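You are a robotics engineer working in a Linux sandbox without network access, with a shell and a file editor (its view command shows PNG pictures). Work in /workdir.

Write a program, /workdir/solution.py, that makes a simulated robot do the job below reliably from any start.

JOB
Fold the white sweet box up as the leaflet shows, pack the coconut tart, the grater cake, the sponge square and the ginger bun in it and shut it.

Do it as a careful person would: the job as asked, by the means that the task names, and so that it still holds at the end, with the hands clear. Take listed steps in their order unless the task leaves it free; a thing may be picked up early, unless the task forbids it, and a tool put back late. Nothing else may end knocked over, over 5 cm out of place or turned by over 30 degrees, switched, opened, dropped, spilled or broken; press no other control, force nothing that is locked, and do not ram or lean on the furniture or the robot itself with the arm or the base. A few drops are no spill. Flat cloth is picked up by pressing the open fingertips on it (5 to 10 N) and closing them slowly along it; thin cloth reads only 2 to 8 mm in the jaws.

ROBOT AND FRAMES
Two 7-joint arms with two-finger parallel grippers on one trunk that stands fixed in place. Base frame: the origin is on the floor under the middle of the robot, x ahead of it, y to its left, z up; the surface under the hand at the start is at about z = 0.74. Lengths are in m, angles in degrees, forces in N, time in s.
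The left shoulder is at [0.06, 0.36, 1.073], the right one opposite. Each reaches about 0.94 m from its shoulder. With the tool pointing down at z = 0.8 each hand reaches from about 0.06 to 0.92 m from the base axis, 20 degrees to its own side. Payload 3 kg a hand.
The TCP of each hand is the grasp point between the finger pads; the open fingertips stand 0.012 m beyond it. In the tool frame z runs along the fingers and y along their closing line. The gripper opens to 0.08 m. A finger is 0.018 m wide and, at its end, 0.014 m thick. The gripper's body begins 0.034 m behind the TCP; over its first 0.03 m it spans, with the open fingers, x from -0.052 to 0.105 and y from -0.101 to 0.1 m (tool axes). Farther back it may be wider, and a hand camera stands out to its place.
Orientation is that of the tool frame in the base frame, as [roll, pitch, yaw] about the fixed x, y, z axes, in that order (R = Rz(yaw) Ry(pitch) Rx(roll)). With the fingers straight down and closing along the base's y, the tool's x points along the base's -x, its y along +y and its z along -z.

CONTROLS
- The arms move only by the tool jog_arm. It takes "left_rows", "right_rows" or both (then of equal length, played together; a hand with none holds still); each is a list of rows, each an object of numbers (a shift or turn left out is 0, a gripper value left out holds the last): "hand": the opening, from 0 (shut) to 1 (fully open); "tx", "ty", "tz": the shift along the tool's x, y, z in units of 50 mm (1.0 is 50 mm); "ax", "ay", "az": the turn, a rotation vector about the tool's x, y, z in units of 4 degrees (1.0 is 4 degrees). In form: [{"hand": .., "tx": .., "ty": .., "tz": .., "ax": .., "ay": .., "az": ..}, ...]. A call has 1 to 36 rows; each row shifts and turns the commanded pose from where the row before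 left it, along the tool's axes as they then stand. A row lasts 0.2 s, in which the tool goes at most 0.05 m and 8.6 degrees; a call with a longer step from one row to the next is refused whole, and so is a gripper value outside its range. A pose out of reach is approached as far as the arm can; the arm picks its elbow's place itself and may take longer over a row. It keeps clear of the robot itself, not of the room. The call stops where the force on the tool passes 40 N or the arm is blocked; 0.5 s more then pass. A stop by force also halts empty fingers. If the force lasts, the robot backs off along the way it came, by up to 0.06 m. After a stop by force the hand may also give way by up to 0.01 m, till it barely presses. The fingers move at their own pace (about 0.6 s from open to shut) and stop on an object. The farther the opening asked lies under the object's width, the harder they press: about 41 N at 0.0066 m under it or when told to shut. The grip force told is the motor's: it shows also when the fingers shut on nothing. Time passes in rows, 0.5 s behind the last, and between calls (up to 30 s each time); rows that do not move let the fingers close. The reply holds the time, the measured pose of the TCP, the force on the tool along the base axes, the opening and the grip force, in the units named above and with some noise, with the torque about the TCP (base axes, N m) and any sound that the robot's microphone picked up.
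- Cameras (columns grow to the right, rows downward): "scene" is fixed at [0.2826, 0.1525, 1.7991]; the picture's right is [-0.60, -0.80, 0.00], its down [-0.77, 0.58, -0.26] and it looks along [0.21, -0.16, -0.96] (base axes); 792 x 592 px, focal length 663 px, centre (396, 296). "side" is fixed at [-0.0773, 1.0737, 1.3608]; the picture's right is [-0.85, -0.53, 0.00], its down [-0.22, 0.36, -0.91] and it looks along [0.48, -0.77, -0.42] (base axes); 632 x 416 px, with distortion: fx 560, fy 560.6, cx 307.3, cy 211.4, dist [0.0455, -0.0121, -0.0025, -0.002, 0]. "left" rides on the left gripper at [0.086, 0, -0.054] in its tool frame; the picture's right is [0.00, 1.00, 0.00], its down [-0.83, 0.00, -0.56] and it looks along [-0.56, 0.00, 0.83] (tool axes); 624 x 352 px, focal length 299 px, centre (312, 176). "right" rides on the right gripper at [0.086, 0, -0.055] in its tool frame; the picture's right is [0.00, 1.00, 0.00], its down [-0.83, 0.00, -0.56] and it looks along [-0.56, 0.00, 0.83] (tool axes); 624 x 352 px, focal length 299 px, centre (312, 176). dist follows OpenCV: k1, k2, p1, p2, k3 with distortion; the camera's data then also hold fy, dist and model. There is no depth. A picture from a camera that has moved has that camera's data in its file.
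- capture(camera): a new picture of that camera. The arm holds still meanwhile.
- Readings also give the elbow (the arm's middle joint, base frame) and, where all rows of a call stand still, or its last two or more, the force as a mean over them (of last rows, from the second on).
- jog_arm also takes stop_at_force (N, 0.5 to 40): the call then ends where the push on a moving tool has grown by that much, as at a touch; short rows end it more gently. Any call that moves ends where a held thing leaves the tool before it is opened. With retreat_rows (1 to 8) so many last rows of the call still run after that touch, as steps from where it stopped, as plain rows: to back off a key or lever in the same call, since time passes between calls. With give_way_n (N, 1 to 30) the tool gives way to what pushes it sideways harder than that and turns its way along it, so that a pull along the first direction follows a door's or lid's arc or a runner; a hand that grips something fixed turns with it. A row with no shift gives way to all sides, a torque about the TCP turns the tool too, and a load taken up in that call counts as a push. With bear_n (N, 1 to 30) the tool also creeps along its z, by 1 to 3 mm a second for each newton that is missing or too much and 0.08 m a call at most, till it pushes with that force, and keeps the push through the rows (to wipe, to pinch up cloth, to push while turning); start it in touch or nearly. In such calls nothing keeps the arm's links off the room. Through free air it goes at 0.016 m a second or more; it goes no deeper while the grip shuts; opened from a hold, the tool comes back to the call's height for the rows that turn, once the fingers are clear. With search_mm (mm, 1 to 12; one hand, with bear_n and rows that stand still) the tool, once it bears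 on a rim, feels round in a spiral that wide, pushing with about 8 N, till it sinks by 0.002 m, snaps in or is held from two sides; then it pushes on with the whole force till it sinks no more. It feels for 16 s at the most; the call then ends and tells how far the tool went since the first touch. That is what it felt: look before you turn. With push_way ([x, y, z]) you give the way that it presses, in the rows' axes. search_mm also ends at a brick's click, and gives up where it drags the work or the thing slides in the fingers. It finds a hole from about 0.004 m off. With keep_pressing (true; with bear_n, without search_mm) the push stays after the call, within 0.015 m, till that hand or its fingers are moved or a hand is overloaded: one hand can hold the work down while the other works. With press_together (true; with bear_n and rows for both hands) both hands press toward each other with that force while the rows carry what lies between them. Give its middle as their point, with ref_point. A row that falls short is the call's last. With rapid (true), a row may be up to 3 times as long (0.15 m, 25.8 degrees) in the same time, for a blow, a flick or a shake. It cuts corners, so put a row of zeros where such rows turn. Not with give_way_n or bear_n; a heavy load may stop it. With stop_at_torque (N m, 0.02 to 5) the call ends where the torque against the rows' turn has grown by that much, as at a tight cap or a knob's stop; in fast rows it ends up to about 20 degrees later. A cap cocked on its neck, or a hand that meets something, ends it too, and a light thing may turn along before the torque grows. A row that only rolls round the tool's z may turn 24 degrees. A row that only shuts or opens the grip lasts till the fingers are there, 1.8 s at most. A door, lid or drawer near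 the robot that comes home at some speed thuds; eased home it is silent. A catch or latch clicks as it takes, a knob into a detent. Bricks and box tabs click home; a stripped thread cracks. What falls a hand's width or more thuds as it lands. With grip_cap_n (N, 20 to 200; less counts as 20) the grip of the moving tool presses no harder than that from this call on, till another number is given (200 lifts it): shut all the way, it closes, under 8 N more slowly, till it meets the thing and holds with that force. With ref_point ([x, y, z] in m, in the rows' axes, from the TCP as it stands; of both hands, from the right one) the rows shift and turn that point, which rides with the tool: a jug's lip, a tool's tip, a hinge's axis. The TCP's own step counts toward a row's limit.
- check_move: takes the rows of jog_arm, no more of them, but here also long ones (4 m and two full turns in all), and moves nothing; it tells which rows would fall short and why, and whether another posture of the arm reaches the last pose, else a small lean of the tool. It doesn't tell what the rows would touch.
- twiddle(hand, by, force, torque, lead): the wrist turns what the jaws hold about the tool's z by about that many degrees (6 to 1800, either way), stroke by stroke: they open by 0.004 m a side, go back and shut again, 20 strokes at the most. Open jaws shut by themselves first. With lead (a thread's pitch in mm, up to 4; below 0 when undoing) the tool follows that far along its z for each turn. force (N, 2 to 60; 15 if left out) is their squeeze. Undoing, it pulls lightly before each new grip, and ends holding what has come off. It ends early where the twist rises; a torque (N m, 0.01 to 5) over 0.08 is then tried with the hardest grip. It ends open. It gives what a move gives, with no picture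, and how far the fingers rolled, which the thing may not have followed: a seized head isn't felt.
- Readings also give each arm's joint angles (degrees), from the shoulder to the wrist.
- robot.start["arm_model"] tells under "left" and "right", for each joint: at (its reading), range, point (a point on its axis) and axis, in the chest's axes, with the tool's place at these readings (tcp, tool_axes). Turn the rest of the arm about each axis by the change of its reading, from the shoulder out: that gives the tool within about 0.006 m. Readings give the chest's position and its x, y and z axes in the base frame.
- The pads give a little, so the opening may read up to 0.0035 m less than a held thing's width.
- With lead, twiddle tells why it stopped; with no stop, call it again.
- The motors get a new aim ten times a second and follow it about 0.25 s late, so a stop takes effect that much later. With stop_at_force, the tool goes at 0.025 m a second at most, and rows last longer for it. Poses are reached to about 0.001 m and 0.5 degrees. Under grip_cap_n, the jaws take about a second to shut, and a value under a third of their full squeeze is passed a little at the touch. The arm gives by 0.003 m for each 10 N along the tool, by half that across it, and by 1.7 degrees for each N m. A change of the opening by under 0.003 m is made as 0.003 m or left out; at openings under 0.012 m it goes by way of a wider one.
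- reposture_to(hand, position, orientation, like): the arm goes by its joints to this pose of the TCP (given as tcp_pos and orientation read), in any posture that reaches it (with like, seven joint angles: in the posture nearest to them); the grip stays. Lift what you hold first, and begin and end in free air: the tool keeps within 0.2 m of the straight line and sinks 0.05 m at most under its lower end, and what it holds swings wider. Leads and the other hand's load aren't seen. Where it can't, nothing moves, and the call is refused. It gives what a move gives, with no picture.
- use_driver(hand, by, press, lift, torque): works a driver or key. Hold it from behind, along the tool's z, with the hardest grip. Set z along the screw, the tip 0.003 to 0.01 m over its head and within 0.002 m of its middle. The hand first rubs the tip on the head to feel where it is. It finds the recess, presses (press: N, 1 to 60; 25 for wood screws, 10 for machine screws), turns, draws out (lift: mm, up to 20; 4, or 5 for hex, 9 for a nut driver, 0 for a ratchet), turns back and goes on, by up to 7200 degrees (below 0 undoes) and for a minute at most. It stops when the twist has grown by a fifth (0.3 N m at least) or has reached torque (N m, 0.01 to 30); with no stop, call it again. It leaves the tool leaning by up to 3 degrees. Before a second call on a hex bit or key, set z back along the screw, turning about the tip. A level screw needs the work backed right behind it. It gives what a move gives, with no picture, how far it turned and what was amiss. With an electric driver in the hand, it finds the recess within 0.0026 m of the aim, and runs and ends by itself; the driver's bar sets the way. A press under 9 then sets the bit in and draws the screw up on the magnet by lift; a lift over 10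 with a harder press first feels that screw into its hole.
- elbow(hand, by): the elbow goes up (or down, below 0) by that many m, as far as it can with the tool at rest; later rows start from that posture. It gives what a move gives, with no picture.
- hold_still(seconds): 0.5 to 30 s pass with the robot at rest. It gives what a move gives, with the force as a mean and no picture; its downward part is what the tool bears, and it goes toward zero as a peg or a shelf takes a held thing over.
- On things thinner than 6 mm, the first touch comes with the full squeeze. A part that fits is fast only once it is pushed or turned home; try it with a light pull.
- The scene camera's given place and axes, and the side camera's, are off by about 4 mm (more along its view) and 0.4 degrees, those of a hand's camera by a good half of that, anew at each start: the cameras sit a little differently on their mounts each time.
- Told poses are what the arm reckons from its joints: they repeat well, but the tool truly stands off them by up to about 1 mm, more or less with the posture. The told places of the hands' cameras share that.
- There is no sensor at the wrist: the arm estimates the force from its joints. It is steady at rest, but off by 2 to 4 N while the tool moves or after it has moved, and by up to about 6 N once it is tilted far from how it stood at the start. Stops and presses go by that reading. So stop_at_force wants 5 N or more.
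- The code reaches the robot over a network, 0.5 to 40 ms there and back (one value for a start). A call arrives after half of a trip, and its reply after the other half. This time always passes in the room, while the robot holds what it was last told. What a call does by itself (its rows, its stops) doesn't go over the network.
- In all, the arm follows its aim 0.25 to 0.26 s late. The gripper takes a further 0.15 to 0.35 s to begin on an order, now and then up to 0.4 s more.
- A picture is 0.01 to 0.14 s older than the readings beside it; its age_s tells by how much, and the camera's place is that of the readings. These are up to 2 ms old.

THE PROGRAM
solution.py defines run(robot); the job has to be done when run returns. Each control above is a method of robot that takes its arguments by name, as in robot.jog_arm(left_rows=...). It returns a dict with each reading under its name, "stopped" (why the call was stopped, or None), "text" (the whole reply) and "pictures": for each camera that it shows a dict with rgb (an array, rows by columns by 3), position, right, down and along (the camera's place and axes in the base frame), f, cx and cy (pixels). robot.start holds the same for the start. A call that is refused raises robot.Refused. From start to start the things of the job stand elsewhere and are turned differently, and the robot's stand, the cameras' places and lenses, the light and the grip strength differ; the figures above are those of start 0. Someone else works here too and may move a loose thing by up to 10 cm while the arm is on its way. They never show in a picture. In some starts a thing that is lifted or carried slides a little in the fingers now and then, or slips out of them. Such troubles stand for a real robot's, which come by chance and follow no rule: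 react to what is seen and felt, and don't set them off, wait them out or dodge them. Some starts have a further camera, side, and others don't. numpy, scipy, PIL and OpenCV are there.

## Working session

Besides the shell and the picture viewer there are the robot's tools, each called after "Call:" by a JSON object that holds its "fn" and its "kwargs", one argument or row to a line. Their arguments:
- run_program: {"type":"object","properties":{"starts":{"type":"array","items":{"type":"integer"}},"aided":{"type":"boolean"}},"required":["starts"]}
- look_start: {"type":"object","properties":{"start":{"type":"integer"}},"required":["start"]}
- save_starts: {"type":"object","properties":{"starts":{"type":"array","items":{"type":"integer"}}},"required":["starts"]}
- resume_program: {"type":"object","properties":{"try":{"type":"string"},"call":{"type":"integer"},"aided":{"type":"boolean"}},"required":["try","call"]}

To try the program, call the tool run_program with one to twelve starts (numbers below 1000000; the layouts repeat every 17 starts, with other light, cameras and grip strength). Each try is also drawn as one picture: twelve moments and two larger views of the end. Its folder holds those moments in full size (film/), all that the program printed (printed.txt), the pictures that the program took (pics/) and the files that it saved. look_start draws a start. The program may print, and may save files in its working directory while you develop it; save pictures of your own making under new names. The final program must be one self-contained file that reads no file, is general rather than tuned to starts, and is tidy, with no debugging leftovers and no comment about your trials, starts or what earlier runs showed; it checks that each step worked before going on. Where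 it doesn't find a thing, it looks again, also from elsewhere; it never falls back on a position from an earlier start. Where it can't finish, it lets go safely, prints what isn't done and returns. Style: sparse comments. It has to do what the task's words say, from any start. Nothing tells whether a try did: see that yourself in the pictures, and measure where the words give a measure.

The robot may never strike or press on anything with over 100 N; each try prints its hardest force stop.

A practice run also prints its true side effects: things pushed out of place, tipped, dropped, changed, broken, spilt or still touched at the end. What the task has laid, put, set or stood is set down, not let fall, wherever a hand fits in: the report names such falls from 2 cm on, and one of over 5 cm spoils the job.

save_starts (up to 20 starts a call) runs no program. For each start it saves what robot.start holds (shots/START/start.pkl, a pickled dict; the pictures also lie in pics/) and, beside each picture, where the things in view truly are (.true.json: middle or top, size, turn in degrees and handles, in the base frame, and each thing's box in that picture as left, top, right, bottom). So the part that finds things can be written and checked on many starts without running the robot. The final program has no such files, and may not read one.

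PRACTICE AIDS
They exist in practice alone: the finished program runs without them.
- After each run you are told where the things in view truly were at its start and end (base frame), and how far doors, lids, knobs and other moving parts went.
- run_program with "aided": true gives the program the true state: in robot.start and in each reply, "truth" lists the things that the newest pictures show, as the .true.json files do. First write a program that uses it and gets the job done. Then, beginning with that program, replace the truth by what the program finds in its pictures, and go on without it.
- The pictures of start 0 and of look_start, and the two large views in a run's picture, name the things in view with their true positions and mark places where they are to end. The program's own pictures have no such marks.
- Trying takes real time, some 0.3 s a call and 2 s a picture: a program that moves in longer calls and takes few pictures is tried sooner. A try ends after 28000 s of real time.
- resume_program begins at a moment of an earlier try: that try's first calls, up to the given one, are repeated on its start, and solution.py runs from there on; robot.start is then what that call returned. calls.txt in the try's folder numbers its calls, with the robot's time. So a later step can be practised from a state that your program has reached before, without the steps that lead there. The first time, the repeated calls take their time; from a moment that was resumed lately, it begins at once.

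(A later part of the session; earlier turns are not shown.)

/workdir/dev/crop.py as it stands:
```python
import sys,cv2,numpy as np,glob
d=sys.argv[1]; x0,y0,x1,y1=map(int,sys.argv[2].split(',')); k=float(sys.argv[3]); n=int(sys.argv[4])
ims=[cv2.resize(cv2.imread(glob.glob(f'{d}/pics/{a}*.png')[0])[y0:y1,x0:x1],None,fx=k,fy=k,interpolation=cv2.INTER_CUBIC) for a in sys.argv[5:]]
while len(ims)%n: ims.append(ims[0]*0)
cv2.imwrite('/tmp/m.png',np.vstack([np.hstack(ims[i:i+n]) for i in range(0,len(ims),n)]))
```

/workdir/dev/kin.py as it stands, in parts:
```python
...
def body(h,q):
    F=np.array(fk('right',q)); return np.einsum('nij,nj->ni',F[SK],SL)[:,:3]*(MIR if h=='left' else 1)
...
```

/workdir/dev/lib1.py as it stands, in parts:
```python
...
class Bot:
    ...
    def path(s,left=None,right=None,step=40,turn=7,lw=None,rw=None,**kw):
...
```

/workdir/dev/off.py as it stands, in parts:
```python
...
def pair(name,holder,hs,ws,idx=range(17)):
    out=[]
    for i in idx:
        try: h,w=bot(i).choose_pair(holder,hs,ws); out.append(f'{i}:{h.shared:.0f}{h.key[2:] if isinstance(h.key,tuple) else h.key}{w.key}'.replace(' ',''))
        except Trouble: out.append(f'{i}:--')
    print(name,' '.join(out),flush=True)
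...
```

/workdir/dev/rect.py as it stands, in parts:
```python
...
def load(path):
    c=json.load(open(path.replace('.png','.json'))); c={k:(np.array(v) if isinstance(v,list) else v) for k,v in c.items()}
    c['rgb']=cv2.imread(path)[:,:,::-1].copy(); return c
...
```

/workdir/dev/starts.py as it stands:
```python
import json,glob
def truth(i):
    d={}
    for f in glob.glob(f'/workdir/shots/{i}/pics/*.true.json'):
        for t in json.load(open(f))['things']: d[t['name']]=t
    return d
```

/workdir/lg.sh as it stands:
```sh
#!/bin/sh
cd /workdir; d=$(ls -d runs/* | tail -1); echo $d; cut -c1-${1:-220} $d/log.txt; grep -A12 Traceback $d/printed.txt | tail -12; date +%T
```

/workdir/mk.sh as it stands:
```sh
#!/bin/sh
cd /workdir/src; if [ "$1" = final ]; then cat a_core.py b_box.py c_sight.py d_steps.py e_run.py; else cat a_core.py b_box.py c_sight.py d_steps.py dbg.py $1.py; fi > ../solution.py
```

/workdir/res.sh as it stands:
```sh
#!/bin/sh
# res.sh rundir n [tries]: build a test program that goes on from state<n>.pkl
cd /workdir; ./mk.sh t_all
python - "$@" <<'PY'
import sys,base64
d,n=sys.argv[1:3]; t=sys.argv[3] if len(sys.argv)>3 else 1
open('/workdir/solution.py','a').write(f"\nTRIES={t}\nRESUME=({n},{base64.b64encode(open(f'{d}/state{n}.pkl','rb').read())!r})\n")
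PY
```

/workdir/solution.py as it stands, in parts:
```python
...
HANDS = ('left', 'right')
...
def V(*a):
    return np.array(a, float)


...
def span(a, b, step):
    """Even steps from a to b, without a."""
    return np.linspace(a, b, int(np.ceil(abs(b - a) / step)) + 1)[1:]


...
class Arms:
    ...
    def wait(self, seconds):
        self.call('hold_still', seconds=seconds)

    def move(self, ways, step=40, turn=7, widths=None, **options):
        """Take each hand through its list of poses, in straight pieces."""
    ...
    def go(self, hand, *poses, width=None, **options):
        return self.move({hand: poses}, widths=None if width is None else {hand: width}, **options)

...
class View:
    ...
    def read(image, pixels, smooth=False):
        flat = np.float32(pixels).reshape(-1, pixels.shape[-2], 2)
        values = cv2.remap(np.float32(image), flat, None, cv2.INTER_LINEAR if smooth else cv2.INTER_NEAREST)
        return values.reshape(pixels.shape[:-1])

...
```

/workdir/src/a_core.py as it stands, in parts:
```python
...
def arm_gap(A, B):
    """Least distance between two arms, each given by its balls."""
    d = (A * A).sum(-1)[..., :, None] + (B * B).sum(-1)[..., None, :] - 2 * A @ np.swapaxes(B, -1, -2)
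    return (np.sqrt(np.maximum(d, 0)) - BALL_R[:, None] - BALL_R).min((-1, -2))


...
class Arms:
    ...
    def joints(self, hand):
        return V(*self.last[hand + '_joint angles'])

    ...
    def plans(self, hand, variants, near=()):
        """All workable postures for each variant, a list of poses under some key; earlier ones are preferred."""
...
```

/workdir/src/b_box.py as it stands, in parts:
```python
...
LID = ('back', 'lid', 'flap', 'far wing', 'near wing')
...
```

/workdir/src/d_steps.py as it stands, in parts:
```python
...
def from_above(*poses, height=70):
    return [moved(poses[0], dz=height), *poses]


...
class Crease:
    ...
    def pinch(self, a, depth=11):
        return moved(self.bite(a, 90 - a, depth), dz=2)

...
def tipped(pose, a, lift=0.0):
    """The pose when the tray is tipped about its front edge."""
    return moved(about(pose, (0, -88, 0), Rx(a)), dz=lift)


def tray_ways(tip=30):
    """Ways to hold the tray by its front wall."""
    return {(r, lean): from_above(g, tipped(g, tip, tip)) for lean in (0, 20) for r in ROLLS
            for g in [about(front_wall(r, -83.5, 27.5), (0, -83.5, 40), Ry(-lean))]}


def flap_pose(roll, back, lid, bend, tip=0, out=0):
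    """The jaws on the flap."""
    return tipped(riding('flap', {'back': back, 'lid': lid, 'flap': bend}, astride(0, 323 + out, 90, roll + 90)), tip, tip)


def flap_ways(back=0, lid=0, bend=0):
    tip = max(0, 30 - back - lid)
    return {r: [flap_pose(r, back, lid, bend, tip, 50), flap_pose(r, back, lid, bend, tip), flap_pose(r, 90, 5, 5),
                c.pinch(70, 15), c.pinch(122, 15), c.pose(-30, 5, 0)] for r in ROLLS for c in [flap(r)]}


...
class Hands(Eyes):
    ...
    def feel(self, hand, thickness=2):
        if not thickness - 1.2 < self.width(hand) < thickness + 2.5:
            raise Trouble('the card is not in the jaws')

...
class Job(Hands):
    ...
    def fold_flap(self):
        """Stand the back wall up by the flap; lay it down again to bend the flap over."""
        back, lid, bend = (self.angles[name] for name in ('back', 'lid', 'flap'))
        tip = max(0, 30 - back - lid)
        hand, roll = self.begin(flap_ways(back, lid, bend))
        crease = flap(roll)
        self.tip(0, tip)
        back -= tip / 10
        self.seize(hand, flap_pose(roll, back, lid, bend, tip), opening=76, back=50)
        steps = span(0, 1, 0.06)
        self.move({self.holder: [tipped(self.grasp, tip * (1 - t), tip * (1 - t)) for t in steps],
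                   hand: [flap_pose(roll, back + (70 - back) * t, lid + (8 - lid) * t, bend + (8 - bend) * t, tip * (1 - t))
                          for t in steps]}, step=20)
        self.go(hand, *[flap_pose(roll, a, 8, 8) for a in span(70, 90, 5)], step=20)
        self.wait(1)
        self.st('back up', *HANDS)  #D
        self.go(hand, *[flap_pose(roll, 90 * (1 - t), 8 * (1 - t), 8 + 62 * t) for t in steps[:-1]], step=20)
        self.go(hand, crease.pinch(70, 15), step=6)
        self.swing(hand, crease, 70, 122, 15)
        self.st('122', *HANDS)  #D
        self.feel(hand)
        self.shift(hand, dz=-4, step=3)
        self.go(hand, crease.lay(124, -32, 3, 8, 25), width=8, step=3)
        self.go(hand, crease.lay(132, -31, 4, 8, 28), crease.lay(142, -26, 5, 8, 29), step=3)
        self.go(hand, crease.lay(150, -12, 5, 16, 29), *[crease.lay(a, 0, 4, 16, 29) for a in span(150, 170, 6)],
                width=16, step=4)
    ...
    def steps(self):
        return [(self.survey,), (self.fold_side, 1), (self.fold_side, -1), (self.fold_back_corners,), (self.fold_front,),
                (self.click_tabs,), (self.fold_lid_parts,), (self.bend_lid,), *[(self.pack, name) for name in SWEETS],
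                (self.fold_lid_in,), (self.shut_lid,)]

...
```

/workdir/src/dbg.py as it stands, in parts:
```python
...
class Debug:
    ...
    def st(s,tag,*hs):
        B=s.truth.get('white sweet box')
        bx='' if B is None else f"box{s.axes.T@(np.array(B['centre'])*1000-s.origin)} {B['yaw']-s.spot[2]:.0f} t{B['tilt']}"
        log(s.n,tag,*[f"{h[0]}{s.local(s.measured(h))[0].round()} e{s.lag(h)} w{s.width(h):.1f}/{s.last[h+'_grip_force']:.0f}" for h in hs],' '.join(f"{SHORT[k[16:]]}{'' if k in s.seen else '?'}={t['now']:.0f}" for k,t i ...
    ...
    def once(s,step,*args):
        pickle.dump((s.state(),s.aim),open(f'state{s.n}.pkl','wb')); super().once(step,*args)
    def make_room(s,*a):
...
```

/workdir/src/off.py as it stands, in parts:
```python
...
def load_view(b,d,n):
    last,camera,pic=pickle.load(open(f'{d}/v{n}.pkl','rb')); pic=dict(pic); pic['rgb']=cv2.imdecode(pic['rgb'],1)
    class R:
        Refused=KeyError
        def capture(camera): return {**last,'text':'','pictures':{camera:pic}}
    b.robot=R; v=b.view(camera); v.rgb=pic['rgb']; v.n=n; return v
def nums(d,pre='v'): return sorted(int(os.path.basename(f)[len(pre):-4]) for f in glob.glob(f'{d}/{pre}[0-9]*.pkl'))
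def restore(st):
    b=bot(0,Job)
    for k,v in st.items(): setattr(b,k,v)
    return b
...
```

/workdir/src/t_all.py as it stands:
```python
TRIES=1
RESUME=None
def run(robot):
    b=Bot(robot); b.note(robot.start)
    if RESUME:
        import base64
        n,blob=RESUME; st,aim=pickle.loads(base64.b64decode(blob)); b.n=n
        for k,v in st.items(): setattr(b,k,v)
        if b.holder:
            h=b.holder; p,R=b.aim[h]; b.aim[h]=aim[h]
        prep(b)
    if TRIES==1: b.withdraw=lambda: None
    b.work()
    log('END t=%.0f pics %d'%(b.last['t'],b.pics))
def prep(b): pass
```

View /tmp/m.png

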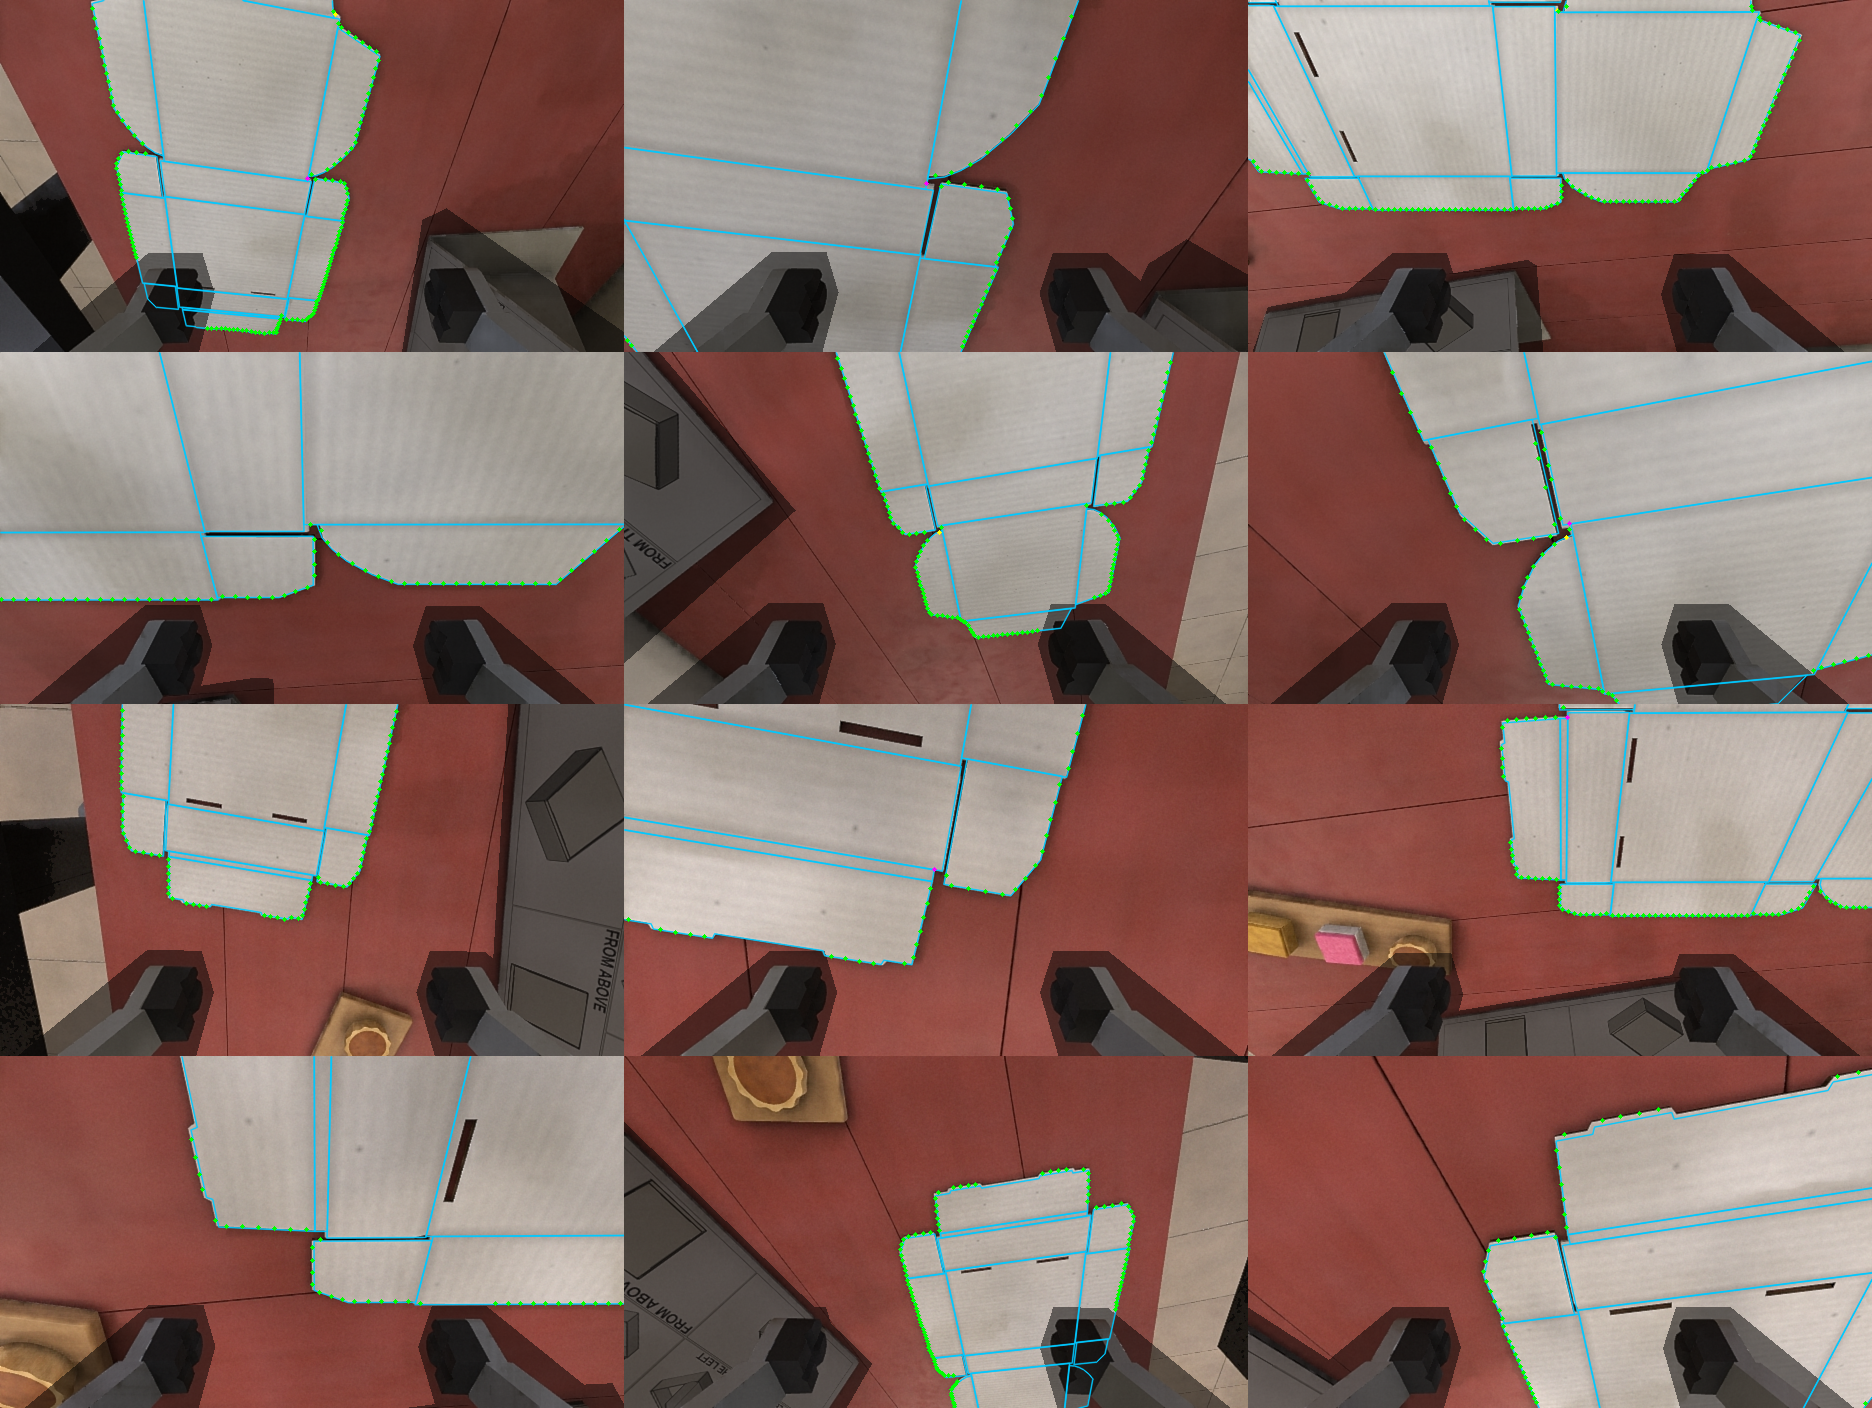

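```bash
cd /workdir && cat >> src/off.py <<'EOF'
def at_state(d,n):
    st,aim,*last=pickle.load(open(f'{d}/state{n}.pkl','rb')); b=restore(st)
    if last: b.last=last[0]
    else: load_view(b,d,max(k for k in nums(d) if k<=n))
    b.aim=aim; return b
EOF
sed -i "s/pickle.dump((s.state(),s.aim),open/pickle.dump((s.state(),s.aim,{k:x for k,x in s.last.items() if k not in ('pictures','text','truth')}),open/" src/dbg.py; sed -i 's/st,aim=pickle.loads/st,aim,*_=pickle.loads/' src/t_all.py
cat > /tmp/t.py <<'EOF'
import sys; sys.path.insert(0,'/workdir/src')
from off import *
b=at_state('/workdir/runs/088_start3',318)
P=b.pair('lid'); 
for p in P: print(p.hand,p.key,p.room,p.path[0],p.path[-1])
H=P[0]; print(b.joints('right'),{k:b.angles[k] for k in LID})
for p in b.plans('left',flap_ways(*[b.angles[k] for k in ('back','lid','flap')])):
    print(p.key,p.room,p.path[0],[arm_gap(p.body,H.body[k]).round() for k in (1,-1)])
EOF
python /tmp/t.py
```

```text
right (0, 0) 42.97390857585776 [  38.5   37.4    7.1   98.7   -6.2   44.3 -135.9] [   7.8   44.5   34.8  113.3   12.8   13.8 -165.5]
left 0 42.97390857585776 [-71.3  12.8  34.9 122.1  41.4  86.8 -48.2] [-45.2  29.2  24.9 139.7 -42.2  17.9  22.3]
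left 0 42.97390857585776 [-76.6  56.2  75.4 118.5 -64.3  63.3 -54.2] [ -80.8   57.3   57.9  133.8 -130.8   30.8   -6.6]
left 0 42.97390857585776 [ 102.4   39.6 -100.7  161.3   60.1   46.3   42.9] [ 48.5  44.5 -53.9 129.6  37.3  64.5  58.4]
left 0 42.97390857585776 [-101.6   45.1   68.5  126.8    7.7   62.3   59.8] [-94.8  19.2  96.6 145.2  15.4  34.9  83.7]
[  38.6   37.5    7.1   98.6   -6.2   44.3 -135.7] {'back': np.float64(0.0), 'lid': np.float64(0.0), 'flap': np.float64(0.4938465278813803), 'far wing': np.float64(0.0), 'near wing': np.float64(1.2236998847087885)}
0 48.79244442072377 [-97.1  20.8  63.1 123.3  33.2  80.6 -41.6] [array([290., 243., 184., 129.,  61., -10.,  38.,  55.,  94., 139., 136.,  94.,  48., -28.,  29.,  82.]), array([348., 307., 246., 189., 122.,  54.,  82., 116., 160., 209., 198., 165., 100.,  40.,  84., 144.])]
0 50.67621210380946 [-71.1  12.5  34.8 122.2  41.4  86.5 -48.1] [array([272., 243., 184., 129.,  61., -10.,  38.,  55.,  94., 149., 208., 174., 139.,  95., 122., 139.]), array([328., 307., 246., 189., 122.,  54.,  82., 116., 160., 213., 273., 237., 204., 157., 189., 204.])]
0 50.67621210167158 [-65.7  11.8  29.  122.1  42.3  87.3 -48.8] [array([270., 243., 184., 129.,  61., -10.,  38.,  55.,  94., 149., 208., 174., 139.,  95., 122., 139.]), array([325., 307., 246., 189., 122.,  54.,  82., 116., 160., 213., 273., 237., 204., 157., 189., 204.])]
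0 50.67621210379389 [-113.9   68.3   88.3  125.1  -10.9   71.8   -5.4] [array([293., 243., 184., 129.,  61., -10.,  38.,  55.,  94., 149., 208., 174., 139.,  95., 122., 139.]), array([356., 307., 246., 189., 122.,  54.,  82., 116., 160., 213., 273., 237., 204., 157., 189., 204.])]
0 50.676212100741964 [-62.4  11.4  25.6 122.   42.8  87.8 -49.2] [array([270., 243., 184., 129.,  61., -10.,  38.,  55.,  94., 149., 208., 174., 139.,  95., 122., 139.]), array([324., 307., 246., 189., 122.,  54.,  82., 116., 160., 213., 273., 237., 204., 157., 189., 204.])]
0 50.67621210554819 [-46.2  10.6   8.6 121.7  45.   89.8 -50.9] [array([269., 243., 184., 129.,  61., -10.,  38.,  55.,  94., 149., 208., 163., 139.,  95., 122., 136.]), array([322., 307., 246., 189., 122.,  54.,  82., 116., 160., 213., 273., 225., 204., 157., 189., 196.])]
0 50.67621210668915 [-44.   10.5   6.3 121.7  45.3  90.  -51.1] [array([270., 243., 184., 129.,  61., -10.,  38.,  55.,  94., 149., 208., 160., 139.,  95., 122., 134.]), array([322., 307., 246., 189., 122.,  54.,  82., 116., 160., 213., 273., 222., 204., 157., 189., 194.])]
0 50.67621210883931 [-33.9  10.5  -4.2 121.5  46.5  91.2 -52. ] [array([274., 243., 184., 129.,  61., -10.,  38.,  55.,  94., 149., 208., 151., 132.,  95., 122., 125.]), array([324., 307., 246., 189., 122.,  54.,  82., 116., 160., 213., 273., 213., 191., 157., 180., 186.])]
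0 50.676212103306966 [-23.4  10.9 -15.2 121.3  47.8  92.5 -53. ] [array([280., 243., 184., 129.,  61., -10.,  38.,  55.,  94., 149., 208., 143., 115.,  94., 106., 115.]), array([330., 307., 246., 189., 122.,  54.,  82., 116., 160., 213., 273., 206., 174., 151., 164., 176.])]
0 36.28626697293964 [-86.2  15.7  51.  122.7  37.8  83.8 -45.3] [array([281., 243., 184., 129.,  61., -10.,  38.,  55.,  94., 149., 198., 135.,  52.,  -9.,  32.,  85.]), array([338., 307., 246., 189., 122.,  54.,  82., 116., 160., 213., 260., 198., 117.,  59.,  96., 149.])]
0 50.67621208214041 [ -2.   13.3 -38.  120.8  51.   95.9 -55.4] [array([293., 243., 184., 129.,  61., -10.,  38.,  55.,  94., 149., 208., 134.,  84.,  51.,  73.,  96.]), array([347., 307., 246., 189., 122.,  54.,  82., 116., 160., 213., 273., 197., 145., 113., 132., 159.])]
0 50.67621208215064 [ 15.4  18.8 -57.4 120.1  55.5 101.  -58.6] [array([293., 243., 184., 129.,  61., -10.,  38.,  55.,  94., 149., 208., 132.,  65.,  24.,  51.,  86.]), array([356., 307., 246., 189., 122.,  54.,  82., 116., 160., 213., 273., 195., 128.,  88., 112., 150.])]
0 50.676212100875546 [ 66.8 -56.4 -94.6 125.3   0.4  70.8 -14.8] [array([293., 243., 184., 129.,  61., -10.,  38.,  55.,  94., 149., 208., 133.,  55.,   2.,  36.,  84.]), array([356., 307., 246., 189., 122.,  54.,  82., 116., 160., 213., 273., 197., 119.,  69., 100., 148.])]
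0 39.083412288010265 [ 31.   39.8 -80.4 118.2  67.9 118.2 -66.5] [array([222., 199., 162., 126.,  61., -10.,  12.,  45.,  47.,  49.,  54.,  35., -18., -35., -19.,  11.]), array([277., 260., 230., 189., 122.,  54.,  72.,  91., 116., 123., 107.,  78.,  34.,  39.,  33.,  58.])]
180 20.41748873884876 [-114.    74.    89.5  124.8  -16.1   73.  -181.1] [array([293., 243., 184., 129.,  61., -10.,  38.,  55.,  94., 149., 208., 171., 128.,  95., 110., 135.]), array([356., 307., 246., 189., 122.,  54.,  82., 116., 160., 213., 273., 236., 191., 157., 174., 199.])]
180 20.417489012897818 [-113.5   87.5   92.8  123.9  -27.9   77.6 -171.4] [array([293., 243., 184., 129.,  61., -10.,  38.,  55.,  94., 149., 208., 171., 128.,  95., 110., 135.]), array([356., 307., 246., 189., 122.,  54.,  82., 116., 160., 213., 273., 236., 191., 157., 174., 199.])]
180 19.151091094529818 [-113.2   91.3   93.8  123.5  -31.    79.3 -168.9] [array([293., 243., 184., 129.,  61., -10.,  38.,  55.,  94., 149., 208., 171., 128.,  95., 110., 135.]), array([356., 307., 246., 189., 122.,  54.,  82., 116., 160., 213., 273., 236., 191., 157., 174., 199.])]
0 4.771994930588903 [-112.6   51.3   84.   125.3    5.3   71.   -18.8] [array([293., 243., 184., 129.,  61., -10.,  38.,  55.,  94., 149., 208., 133.,  56.,   5.,  38.,  84.]), array([356., 307., 246., 189., 122.,  54.,  82., 116., 160., 213., 273., 196., 120.,  71., 101., 148.])]
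180 4.799381043581661 [  67.1  -94.8  -85.2  123.2  -33.8   81.  -166.7] [array([293., 243., 184., 129.,  61., -10.,  38.,  55.,  94., 149., 208., 171., 128.,  95., 110., 135.]), array([356., 307., 246., 189., 122.,  54.,  82., 116., 160., 213., 273., 236., 191., 157., 174., 199.])]
```

```bash
cd /workdir && python - <<'EOF'
p='/workdir/src/d_steps.py'; s=open(p).read()
s=s.replace("from_above(g, tipped(g, tip, tip)) for lean","from_above(g, tipped(g, tip, tip), g) for lean")
s=s.replace("flap_pose(r, 90, 5, 5),","flap_pose(r, *UPRIGHT),")
s=s.replace("def flap_pose(roll","UPRIGHT = V(86, 4, -14)\n\n\ndef flap_pose(roll")
old=s[s.index("        steps = span(0, 1, 0.06)\n"):s.index("        self.go(hand, crease.pinch(70, 15), step=6)")]
new='''        steps, start = span(0, 1, 0.05), V(back, lid, bend)
        self.move({self.holder: [tipped(self.grasp, tip * (1 - t), tip * (1 - t)) for t in steps],
                   hand: [flap_pose(roll, *(start + (UPRIGHT - start) * t), tip * (1 - t)) for t in steps]}, step=20)
        self.wait(1)
        self.st('back up', *HANDS)  #D
        self.feel(hand)
        self.go(hand, *[flap_pose(roll, *(UPRIGHT * (1 - t) + V(0, 0, 70 * t))) for t in steps[:-1]], step=20)
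'''
s=s.replace(old,new)
open(p,'w').write(s)
p='/workdir/src/dbg.py'; s=open(p).read()
open(p,'w').write(s)
EOF
python /tmp/t.py | head -8 | cut -c1-200; ./res.sh runs/088_start3 311; echo CHEAT=True >> solution.py
```

```text
right (0, 0) 41.997403924906266 [  38.5   37.4    7.1   98.7   -6.2   44.3 -135.9] [  42.8   45.     2.2   97.    -2.5   38.  -138.2]
left 0 41.997403924906266 [-112.5   51.7   83.8  125.1    5.3   71.2  -18.8] [-31.8  26.6  14.  141.3 -26.2  14.2  10.8]
left 0 41.997403924906266 [-76.6  56.2  75.4 118.5 -64.3  63.3 -54.2] [ -80.8   57.3   57.9  133.8 -130.8   30.8   -6.6]
left 0 41.997403924906266 [ 102.4   39.6 -100.7  161.3   60.1   46.3   42.9] [ 48.5  44.5 -53.9 129.6  37.3  64.5  58.4]
left 0 41.997403924906266 [-101.6   45.1   68.5  126.8    7.7   62.3   59.8] [-94.8  19.2  96.6 145.2  15.4  34.9  83.7]
[  38.6   37.5    7.1   98.6   -6.2   44.3 -135.7] {'back': np.float64(0.0), 'lid': np.float64(0.0), 'flap': np.float64(0.4938465278813803), 'far wing': np.float64(0.0), 'near wing': np.float64(1.2236
0 50.67621210038112 [-112.6   51.3   84.   125.3    5.3   71.   -18.8] [array([293., 243., 180., 122.,  52.,  77.,  96., 122., 162., 208., 174., 139.,  95., 122., 139.]), array([293., 243., 180., 122.
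0 45.00773632216078 [-111.3   43.8   81.5  125.    12.4   72.1  -24.6] [array([293., 243., 180., 122.,  52.,  77.,  96., 122., 162., 188., 136.,  52., -13.,  31.,  86.]), array([293., 243., 180., 122.
```

Call:
{"fn": "resume_program", "kwargs": {
  "try": "088_start3",
  "call": 311,
  "aided": true
}}

```text
start 3: the program ran to its end; ended at 641 s after 122 calls; force stops 0; side effects: none; picture: runs/089_start3/film.png
truly, at the start (base frame, m): white sweet box middle [0.5, 0.208, 0.741], turned -7.0 degrees; coconut tart middle [0.635, -0.133, 0.762], turned 162.0 degrees; white sweet box inside top [0.501, 0.21, 0.743], turned -7.0 degrees; grater cake middle [0.609, -0.211, 0.762], turned 166.0 degrees; sponge square middle [0.583, -0.288, 0.762], turned 157.0 degrees; ginger bun middle [0.557, -0.366, 0.762], turned 162.0 degrees; cooling board middle [0.596, -0.249, 0.746], turned 162.0 degrees; white sweet box right side middle [0.606, 0.195, 0.741], turned to 0.0 degrees (shut 90.0, open 0.0); white sweet box right back ear middle [0.62, 0.304, 0.741], turned to 0.0 degrees (shut 90.0, open 0.0); white sweet box right front ear middle [0.592, 0.083, 0.741], turned to -0.0 degrees (shut 90.0, open 0.0); leaflet middle [0.872, 0.054, 0.873], turned -83.0 degrees; white sweet box back wall middle [0.514, 0.318, 0.741], turned to -0.0 degrees (shut 90.0, open 0.0); white sweet box front wall middle [0.486, 0.098, 0.741], turned to -0.0 degrees (shut 90.0, open 0.0); white sweet box wall top middle [0.483, 0.07, 0.741], turned to -0.0 degrees (shut 90.0, open 0.0); white sweet box right lid wing middle [0.623, 0.415, 0.741], turned to 0.0 degrees (shut 90.0, open 0.0); white sweet box inner wall middle [0.48, 0.043, 0.741], turned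 to 0.0 degrees (shut 90.0, open 0.0)
truly, at the end (base frame, m): white sweet box middle [0.525, 0.197, 0.741], turned 4.0 degrees; coconut tart middle [0.635, -0.133, 0.762], turned 160.0 degrees; white sweet box inside top [0.525, 0.198, 0.743], turned 4.0 degrees; grater cake middle [0.609, -0.211, 0.762], turned 166.0 degrees; sponge square middle [0.583, -0.288, 0.762], turned 157.0 degrees; ginger bun middle [0.557, -0.366, 0.762], turned 162.0 degrees; white sweet box right back ear middle [0.573, 0.285, 0.767], turned to 88.0 degrees (shut 90.0, open 0.0); white sweet box right side middle [0.607, 0.203, 0.766], turned to 88.7 degrees (shut 90.0, open 0.0); white sweet box back wall middle [0.517, 0.3, 0.759], turned to 45.3 degrees (shut 90.0, open 0.0); white sweet box left back ear middle [0.464, 0.276, 0.767], turned to 88.3 degrees (shut 90.0, open 0.0); white sweet box right lid wing middle [0.6, 0.344, 0.861], turned to 60.6 degrees (shut 90.0, open 0.0); white sweet box lid middle [0.513, 0.351, 0.851], turned to 20.5 degrees (shut 90.0, open 0.0); white sweet box lid flap middle [0.512, 0.365, 0.93], turned to 100.0 degrees (shut 90.0, open 0.0); white sweet box wall top middle [0.531, 0.113, 0.791], turned to 79.2 degrees (shut 90.0, open 0.0); white sweet box inner wall middle [0.531, 0.117, 0.768], turned to 99.8 degrees (shut 90.0, open 0.0); white sweet box right front ear middle [0.584, 0.118, 0.767], turned to 89.6 degrees (shut 90.0, open 0.0)
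truly, parts that move: white sweet box right side turns from 90 (shut) to 0 (open) degrees: 0 at the start, 0 to 145.6 on the way, 88.7 at the end; white sweet box right back ear turns from 90 (shut) to 0 (open) degrees: 0 at the start, -20.8 to 154.1 on the way, 88 at the end; white sweet box right front ear turns from 90 (shut) to 0 (open) degrees: -0 at the start, -20.5 to 107.6 on the way, 89.6 at the end; white sweet box back wall turns from 90 (shut) to 0 (open) degrees: -0 at the start, -1 to 45.3 on the way, 45.3 at the end; white sweet box front wall turns from 90 (shut) to 0 (open) degrees: -0 at the start, -0.4 to 90.5 on the way, 89.5 at the end; white sweet box wall top turns from 90 (shut) to 0 (open) degrees: -0 at the start, -0.1 to 97.6 on the way, 79.2 at the end; white sweet box right lid wing turns from 90 (shut) to 0 (open) degrees: 0 at the start, 0 to 121.1 on the way, 60.6 at the end; white sweet box inner wall turns from 90 (shut) to 0 (open) degrees: 0 at the start, 0 to 108.5 on the way, 99.8 at the end
pack: the coconut tart slipped out
Not done: pack coconut tart, pack grater cake, pack sponge square, pack ginger bun, fold_lid_in, shut_lid
```

```bash
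cd /workdir && ./lg.sh
```

```text
runs/089_start3
311 == fold_lid_parts t=443
311 make_room lid 0.5s
311 plan r (0, 0) room 42
314 look rs d0 sh0.96 [529. 197.   5.] err[ 0.9 -2.4 -0.1]  0.5s
318 seize r[  1. -83.  39.] e[ 0.6  0.3 -0.2] w9.2/44 WT=81 LB=87 RB=87 IW=100 FW=90 RF=90 LF=90 RS=89 box[0.1 0.4 2. ] -1 t0
318 == fold_flap t=450
318 plan l 0 room 41
321 look lr d1 sh0.95 [529. 196.   4.] err[-0.5 -1.   0.1]  0.3s
326 seize l[ -0. 284. 232.] e[-0.3  0.3  0.1] w2.3/44 WT=80 LB?=87 RB?=87 IW=100 FW=90 RF=90 LF=90 RS=89 LS=89 box[ -1.4 -12.   74. ] 1 t29
328 back up l[  0.  99. 249.] e[ 0.4  0.1 -0.1] w2.3/44 r[  0. -83.  40.] e[0.1 0.7 0.2] w9.2/44 WT=80 LB?=87 RB?=87 IW=100 FW=90 LID=8 RF=90 LF=90 RS=89 LS=89 FL=-14 box[-1.4  1.1  2. ] -0 t0
331 122 l[ -0. 279.  36.] e[-0.1  0.9  0.8] w2.3/44 r[  0. -83.  40.] e[0.2 0.  0.4] w9.2/44 WT=80 LB?=87 RB?=87 IW=100 FW=90 RF=90 LF=90 RS=89 LS?=89 FL=121 box[-1.5  0.1  2. ] -0 t0
336 flat l[  1. 262.  19.] e[0.6 0.2 2.8] w16.2/1 WT=80 LB?=87 RB?=87 IW=100 FW=90 RF=90 LF=90 RS=89 LS?=89 FL=172 box[-0.5 -0.   2. ] -0 t0
340 look ls d1 sh0.97 [528. 197.   5.] err[1.  0.7 0.4] FL=100(100)~2.5 0.6s
340 == fold_wing 1 t=490
340 plan l 0 room 52
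344 look lr d1 sh0.95 [528. 196.   4.] err[-0.  -0.4  0.3]  0.3s
349 half l[ 95. 237.  40.] e[0.8 1.7 0.5] w28.7/4 WT=79 LB?=88 RB?=88 IW=101 FW=90 LID=-3 RF=90 LF=90 RS=89 LS=89 FL=100 RW=10 box[-3.2 -2.4 19. ] 2 t11
351 down l[ 90. 237.  39.] e[-0.3  1.7 -0.1] w2.3/44 r[  1. -84.  40.] e[ 0.7 -0.6  0.9] w9.2/44 WT=79 LB?=88 RB?=88 IW=101 FW=90 RF=90 LF=90 RS=89 LS=89 FL=100 RW=68 box[-1.1 -1.5  2. ] 1 t0
353 bent l[ 57. 236.  36.] e[-0.2  0.9  0.6] w2.3/44 WT=79 LB?=88 RB?=88 IW=101 FW=90 RF=90 LF=90 RS=89 LS=89 FL=100 RW=121 box[-0.  -0.6  2. ] -0 t0
359 look ls d1 sh0.98 [527. 196.   5.] err[ 0.4 -0.3  0.4] RW=73(69)~0.9 0.7s
359 == fold_wing -1 t=517
359 plan l 0 room 42
368 look lr d1 sh0.93 [527. 197.   4.] err[-0.4  0.5  0.3]  0.2s
373 half l[-95. 236.  40.] e[-0.8  1.2  0.4] w29.4/5 WT=79 LB?=88 RB?=88 IW=102 FW=90 LID=-2 RF=90 LF=90 LW=10 RS=89 LS=89 FL=100 RW?=69 box[ 2.2 -3.7 20. ] -1 t11
375 down l[-91. 237.  40.] e[-0.5  2.3  0.3] w2.3/44 r[  1. -85.  41.] e[ 0.7 -1.6  1.1] w9.2/44 WT=79 LB?=88 RB?=88 IW=101 FW=90 LID=-8 RF=90 LF=90 LW=68 RS=89 LS=89 FL=100 RW?=69 box[-0.7 -1.5  3. ] -0 t0
377 bent l[-57. 237.  36.] e[-0.6  1.9  0.1] w2.3/44 WT=79 LB?=88 RB?=88 IW=101 FW=90 LID=-7 RF=90 LF=90 LW=122 RS=89 LS=89 FL=100 RW?=69 box[ 0.3 -1.5  2. ] 1 t0
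383 look ls d1 sh0.96 [527. 198.   5.] err[0.8 0.6 0.5] LW=71(69)~1.8 0.7s
383 plan l 0 room 45
387 look lr d2 sh0.95 [525. 197.   4.] err[-0.7 -0.3  0.4]  0.3s
394 raised l[  0.  88. 205.] e[ 0.2 -0.3 -0.1] w0.0/32 r[  0. -84.  40.] e[ 0.3 -0.1  0.7] w9.2/44 WT=79 LB?=88 RB?=88 IW=101 FW=90 LID=9 RF=90 LF=90 LW=69 RS=89 LS?=89 FL=100 RW=69 box[-1.4 -0.6  2. ] -0 t0
399 look slr d1 sh0.97 [525. 196.   5.] err[ 1.  -0.8  0.6] BW=35~2.4 LID=3(-0)~3.1 1.0s
402 == bend_lid t=589
402 make_room bend 0.2s
402 plan r 0 room 38
406 look rs d2 sh0.98 [524. 195.   5.] err[-0.1 -1.8  0.3]  0.4s
409 rim r[  0. -95.  60.] e[0.4 0.2 3.3] w40.3/0 WT=79 LB?=88 RB?=88 IW=100 FW=90 RF=90 LF=90 LW?=69 RS=89 LS=89 FL=100 RW=69 box[0.3 1.8 1. ] -1 t0
409 plan l 0 room 51
412 look lr d0 sh0.87 [524. 195.   5.] err[ 0.1 -1.5 -0.2]  0.3s
417 raised l[  1.  -3. 167.] e[0.6 0.3 1.8] w0.0/32 r[  1. -96.  60.] e[ 1.1 -0.4  3.1] w40.3/0 WT=79 LB?=88 RB?=88 IW=100 FW=90 LID=43 RF=90 LF=90 LW=61 RS=89 LS?=89 FL=100 RW=61 box[0.9 0.4 3. ] -1 t1
422 look slr d1 sh0.97 [525. 195.   5.] err[-0.2 -1.6  0.4] BW=43~1.0 LID=23(20)~1.1 LW=72(61) 1.1s
  CHEAT near wing
424 make_room shut 0.1s
424 == pack coconut tart t=625
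424 plan r (-57, 45) room 59
427 sweet ('coconut tart', array([  82.1, -335.2,   12. ]), array([-1.,  1.]), -20, 0.762, 0)
429 jog_arm TEXT [] STOP stopped in row 1 (right hand): the held thing left the tool; the commanded pose is now the measured one
431 take 48 42.2 16.4
433 over r[34. 36. 90.] e[-0.3  0.1 -0.1] w47.9/0 WT=79 BW=45 LB=88 RB=88 IW=100 FW?=90 LID=20 RF=90 LF?=90 LW?=61 RS=89 LS?=89 FL=100 RW=61 box[0.3 1.6 1. ] -1 t0
433 TROUBLE the coconut tart slipped out
433 halt l[  0. 298. 180.] e[ 0.1 -1.4  0.6] w0.0/32 r[34. 36. 90.] e[-0.3  0.1 -0.1] w47.9/0 WT=79 BW=45 LB=88 RB=88 IW=100 FW?=90 LID=20 RF=90 LF?=90 LW?=61 RS=89 LS?=89 FL=100 RW=61 box[0.3 1.6 1. ] -1 t0
END t=641 pics 27
10:34:09
```

```bash
cd /workdir && sed -n '422,434p' runs/089_start3/calls.txt; ls runs/089_start3/pics | tail -4; python - <<'EOF'
import pickle
l,c,p=pickle.load(open('/workdir/runs/089_start3/v427.pkl','rb')); print(l['right_width'],l['right_grip_force'],l['right_tcp_pos'])
import cv2; cv2.imwrite('/tmp/m.png',cv2.imdecode(p['rgb'],1)[...,::-1])
EOF
grep -n "take\|grip\|pick" runs/08[1-3]*/log.txt | head -30 | cut -c1-200
```

```text
422 622.0 s capture
423 624.1 s jog_arm
424 625.0 s jog_arm
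425 629.5 s reposture_to
426 630.6 s jog_arm
427 630.6 s capture
428 632.9 s jog_arm
429 634.5 s jog_arm
430 635.2 s jog_arm
431 636.2 s hold_still
432 637.5 s jog_arm
433 640.6 s jog_arm
467_right.json
467_right.png
472_right.json
472_right.png
0.0683 0.2 [0.6349, -0.1326, 0.8502]
```

View /tmp/m.png

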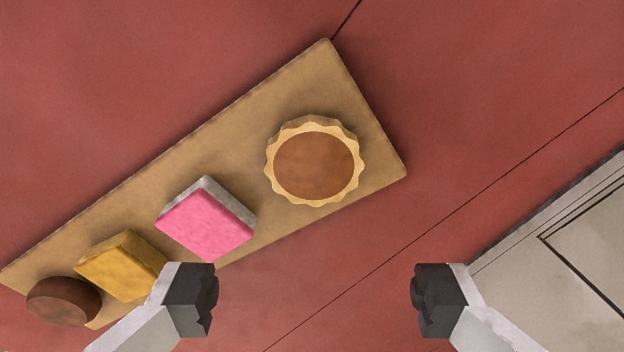

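```bash
cd /workdir && cut -c1-150 runs/081_start3/log.txt | head -40; cat dev/t54.py | head -50; python dev/crop.py runs/089_start3 0,0,792,592 1 2 2>/dev/null; ls runs/089_start3/film
```

```text
1 plan right (0, 0) room 59/99 [  19.   30.    3.  112.   -2.   37. -139.]
5 jog_arm TEXT [] STOP stopped in row 1 (right hand): the held thing left the tool; the commanded pose is now the measured one
46.9/1.5
46.9/1.2
11 down r[33.3 36.1 23.8] e[-0.7  0.1  0.3] F[ 1.2  1.2 -0.2] w46.9/1 WT=82 IW=97 FW=90 LS=89 RS=89 LB=91 RB=90 BW=43 LID=17 LW?=69 FL?=100 RW=69 box[
coconut tart [34.6 36.7 13. ]
14 plan right (0, 1) room 59/99 [  25.   24.   -9.  123.    7.   33. -156.]
15 repost right 540.2 [  20.9   24.2   -5.6  123.3    4.4   32.7 -153.9] [  24.9   24.4   -9.5  123.2    7.2   32.9 -155.8]
40.9/4.9
40.6/3.1
23 down r[-33.6  36.1  24.7] e[0.4 0.1 1.2] F[ 2.5 -0.3  3.8] w40.6/3 WT=82 IW=97 FW=90 LS=89 RS=89 LB=91 RB=90 BW=43 LID=17 LW=69 FL?=100 RW?=69 box[
grater cake [-34.3  37.3  13. ]
26 plan right (0, 1) room 59/99 [   5.   19.    2.  132.   -2.   29. -148.]
30 jog_arm TEXT [] STOP stopped in row 1 (right hand): the held thing left the tool; the commanded pose is now the measured one
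42.2/2.9
42.2/3.8
34 jog_arm TEXT [] STOP stopped in row 15 (right hand): the held thing left the tool; the commanded pose is now the measured one
37 down r[ 34.1 -31.9  24.9] e[0.1 0.1 1.4] F[-0.7 -0.9  5.4] w42.2/3 WT=82 IW=97 FW=90 LS=89 RS=89 LB=91 RB=90 BW=43 LID=17 LW=69 FL?=100 RW=69 box[0
sponge square [ 34.4 -31.3  13. ]
40 plan right (0, 0) room 59/99 [  -1.   15.    0.  138.   -0.   27. -162.]
41 repost right 576.4 [  -4.3   15.4    3.3  137.9   -1.5   26.8 -162. ] [  -1.2   15.4    0.5  138.    -0.3   26.5 -162.5]
47.5/1.9
47.5/1.3
49 down r[-33.4 -32.3  24.4] e[ 0.6 -0.3  0.9] F[1.9 0.2 2.7] w47.5/2 WT=82 IW=97 FW=90 LS=89 RS=89 LB=91 RB=90 BW=43 LID=17 LW=69 FL=100 RW=69 box[0.
ginger bun [-33.1 -32.3  13. ]
54 packed WT?=82 IW?=97 FW?=90 LS?=89 RS?=89 LB?=91 RB?=90 BW?=43 LID=17 LW=69 FL=100 RW=69 box[0.1 0.3 1. ] 20 t0
54 plan right (15, 180) room 102/99 [ 64.  33.  -1.  96. -15.  42.  54.]
56 repost right 602.1 [  9.4   8.4   5.5 100.2  -7.4  64.    8.4] [ 14.5   8.4   0.1 100.1  -6.4  64.    7.7]
58 plan left (15, 180) room 50/44 [ -22.   23.   23.  108.   -4.   65. -158.]
62 half l[ 98.6 158.2 156.3] e[0.8 0.3 0.4] F[3.3 0.2 0.2] w0.0/33 r[-98.4 158.  155.7] e[-0.6  0.  -0.2] F[-0.1  1.2  0.4] w0.0/30 WT=82 IW=97 FW=90 
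63 squeeze l[ 88.6 158.3 157.1] e[0.8 0.4 1.2] F[ 3.9 -0.2  0.1] w0.0/32 r[-88.3 157.8 155.8] e[-0.5 -0.1 -0.1] F[ 0.   1.8 -0.5] w0.0/30 WT=82 IW=97 
66 62,28 l[ 87.9  82.9 168.7] e[0.1 0.4 0.7] F[ 2.1  0.9 -0.9] w0.0/33 r[-89.1  83.  168.8] e[-1.3  0.5  0.8] F[1.8 2.6 0.6] w0.0/30 WT=82 IW=97 FW=90
68 75,36 l[ 88.3  31.8 155.5] e[0.5 0.1 0.9] F[2.7 0.3 0.5] w0.0/33 r[-88.5  31.3 154.9] e[-0.7 -0.4  0.3] F[0.9 2.  1.7] w0.0/29 WT=82 IW=97 FW=90 LS
70 82,46 l[ 88.6  -0.3 132.5] e[0.8 0.3 0.9] F[ 2.3 -0.3  0.9] w0.0/33 r[-88.6  -1.3 132. ] e[-0.8 -0.7  0.4] F[0.8 2.6 0.7] w0.0/30 WT=82 IW=97 FW=90
72 86,58 l[ 88.8 -21.3 103.7] e[1.  0.1 0.5] F[2.7 0.9 0.2] w0.0/33 r[-88.6 -21.5 103.9] e[-0.8 -0.1  0.7] F[1.9 0.  2.2] w0.0/29 WT=82 IW=97 FW=90 LS
74 88,72 l[ 88.2 -31.9  71.3] e[0.4 0.  0.6] F[3.3 0.4 1.5] w0.0/32 r[-88.6 -32.8  71.4] e[-0.8 -0.9  0.7] F[-0.1  1.   1. ] w0.0/29 WT=82 IW=97 FW=90
75 free l[112.5 -31.9  71. ] e[0.7 0.  0.3] F[ 1.7  0.6 -0.7] w0.0/32 r[-112.2  -32.7   70.9] e[-0.4 -0.8  0.2] F[ 3.2  1.8 -1.6] w0.0/30 WT=82 IW=97 
77 5s WT=82 IW=97 FW=90 LS=89 RS=89 LB=90 RB=90 BW=39 LID=16 LW=69 FL=100 RW=70 box[0.4 1.2 1. ] 20 t0
def setup(b):
    b.frame(); b.fixtures=[(V(872,54,873)+Rz(7)@V(-11,0,-9),Rz(7)@Ry(26.8),V(20,210,150))]
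    b.clutter=[(b.origin,b.axes,V(130,340,60))]
def about(pose,point,R): return V(*point)+R@(pose[0]-V(*point)),R@pose[1]
def tipped(pose,t): return about(pose,(0,-88,0),Rx(t))
def flatten(b,h,c,depth,a=122,top=170):
    def spot(t,lean,push,w=16,r=c.length-11): return c.pose(r*cosd(t)+1.5*sind(t),r*sind(t)-1.5*cosd(t)-push,lean,w/2)
    r=c.length-depth
    b.shift(h,dz=-4,step=3); b.st('pressed',h)
    b.go(h,spot(a+2,90-a,3,8,r),width=8,step=3); b.st('w8',h)
    b.go(h,spot(132,-31,4,8,r+3),spot(142,-26,5,8),step=3); b.st('142',h)
    b.go(h,spot(150,-12,5),*[spot(t,0,4) for t in span(150,top,6)],width=16,step=4); b.wait(4); b.st('flat',h)
    b.go(h,*[spot(t,0,0) for t in span(top,135,12)],step=6); b.shift(h,dz=90,step=15); b.st('rel',h)
def flap(r,bw,out=0): return riding('flap',{'back':bw},astride(0,327+out,90,r+90))
def behind(total,r,push=0):
    lean=np.interp(total,(20,50,90,180),(76,60,35,15)); R=tool(90,lean)
    p,P=riding('lid',{'back':min(total,90),'lid':max(0,total-90)},(V(0,135.5+r,push),np.eye(3)))
    return at(p,(9*np.sign(P[:,2]@R[:,0]),0,12),R)
def tip2(pose,t): return moved(tipped(pose,t),dz=t)
def beh(total,t=0,push=0):
    lean=np.interp(total+t,(35,55,90,130,180),(55,45,30,22,8)); R=tool(90,lean)
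    lid=np.interp(total,(0,40,90,140,180),(0,8,20,50,90)); r=np.interp(total,(0,90,140,180),(130,148,140,135))
    p,P=tip2(riding('lid',{'back':total-lid,'lid':lid},(V(0,135.5+r,push),np.eye(3))),t)
    return at(p-9*abs(P[:,2]@R[:,0])*P[:,2],(0,0,12),R)
def ear(s,e,r,a,up=0): return riding(f'{SIDES[s]} {ENDS[e]} ear',{SIDES[s]+' side':89,f'{SIDES[s]} {ENDS[e]} ear':a},astride(s*(110+up),e*(83.5+50),90-90*s,r))
def rim(b,busy=True):
    hs={0:[moved(g,dz=60),g] for g in [at((0,-88,51),(0,0,12),tool(-90,35,180))]}
    hold=b.choose(hs,('right',),True); b.start(hold,True); g=hold.poses[1]
    b.go('right',moved(g,dz=6),width=40); b.go('right',moved(g,dz=-4),step=3); b.st('hold','right')
def cheek(s,bw,lid,u,lean,roll,r=118,d=27):
    p,_=riding('lid',{'back':bw,'lid':lid},(V(0,135.5+r,1.5+d),np.eye(3)))
    return at(p+V(s*u,0,-4),(9*(1 if roll==0 else -1),0,12),tool(90-90*s,lean,roll))
def both_(b,ways):
    best=None
    A=[p for p in b.plans('left',ways(1)) if p.room>0]; B=[p for p in b.plans('right',ways(-1)) if p.room>0]
    for a in A:
        for c in B:
            room=min(a.room,c.room)
            ia=np.linspace(0,len(a.body)-1,5).round().astype(int); ic=np.linspace(0,len(c.body)-1,5).round().astype(int)
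            room=min(room,arm_gap(a.body[ia],c.body[ic]).min()-10); m=b.merit(room,a.cost+c.cost)
            if not best or m>best[0]: best=(m,a,c); a.shared=room
    return best[1:]

def pack(b):
    h='right'; b.park('left'); b.cap('scene')
    for name,w,(u,v) in (('coconut tart',52,(34,36)),('grater cake',42,(-34,36)),('sponge square',44,(34,-32)),('ginger bun',52,(-34,-32))):
        T=b.truth[name]; c=b.local((1000*V(*T['centre']),np.eye(3)))[0]; y0=T['yaw']-20
        yd=(45 if u*v>0 else -45)
        var={}
        for k in range(2):
00_0s.png
01_40s.png
02_64s.png
03_103s.png
04_133s.png
05_191s.png
06_249s.png
07_348s.png
08_430s.png
09_547s.png
10_585s.png
11_641s.png
```

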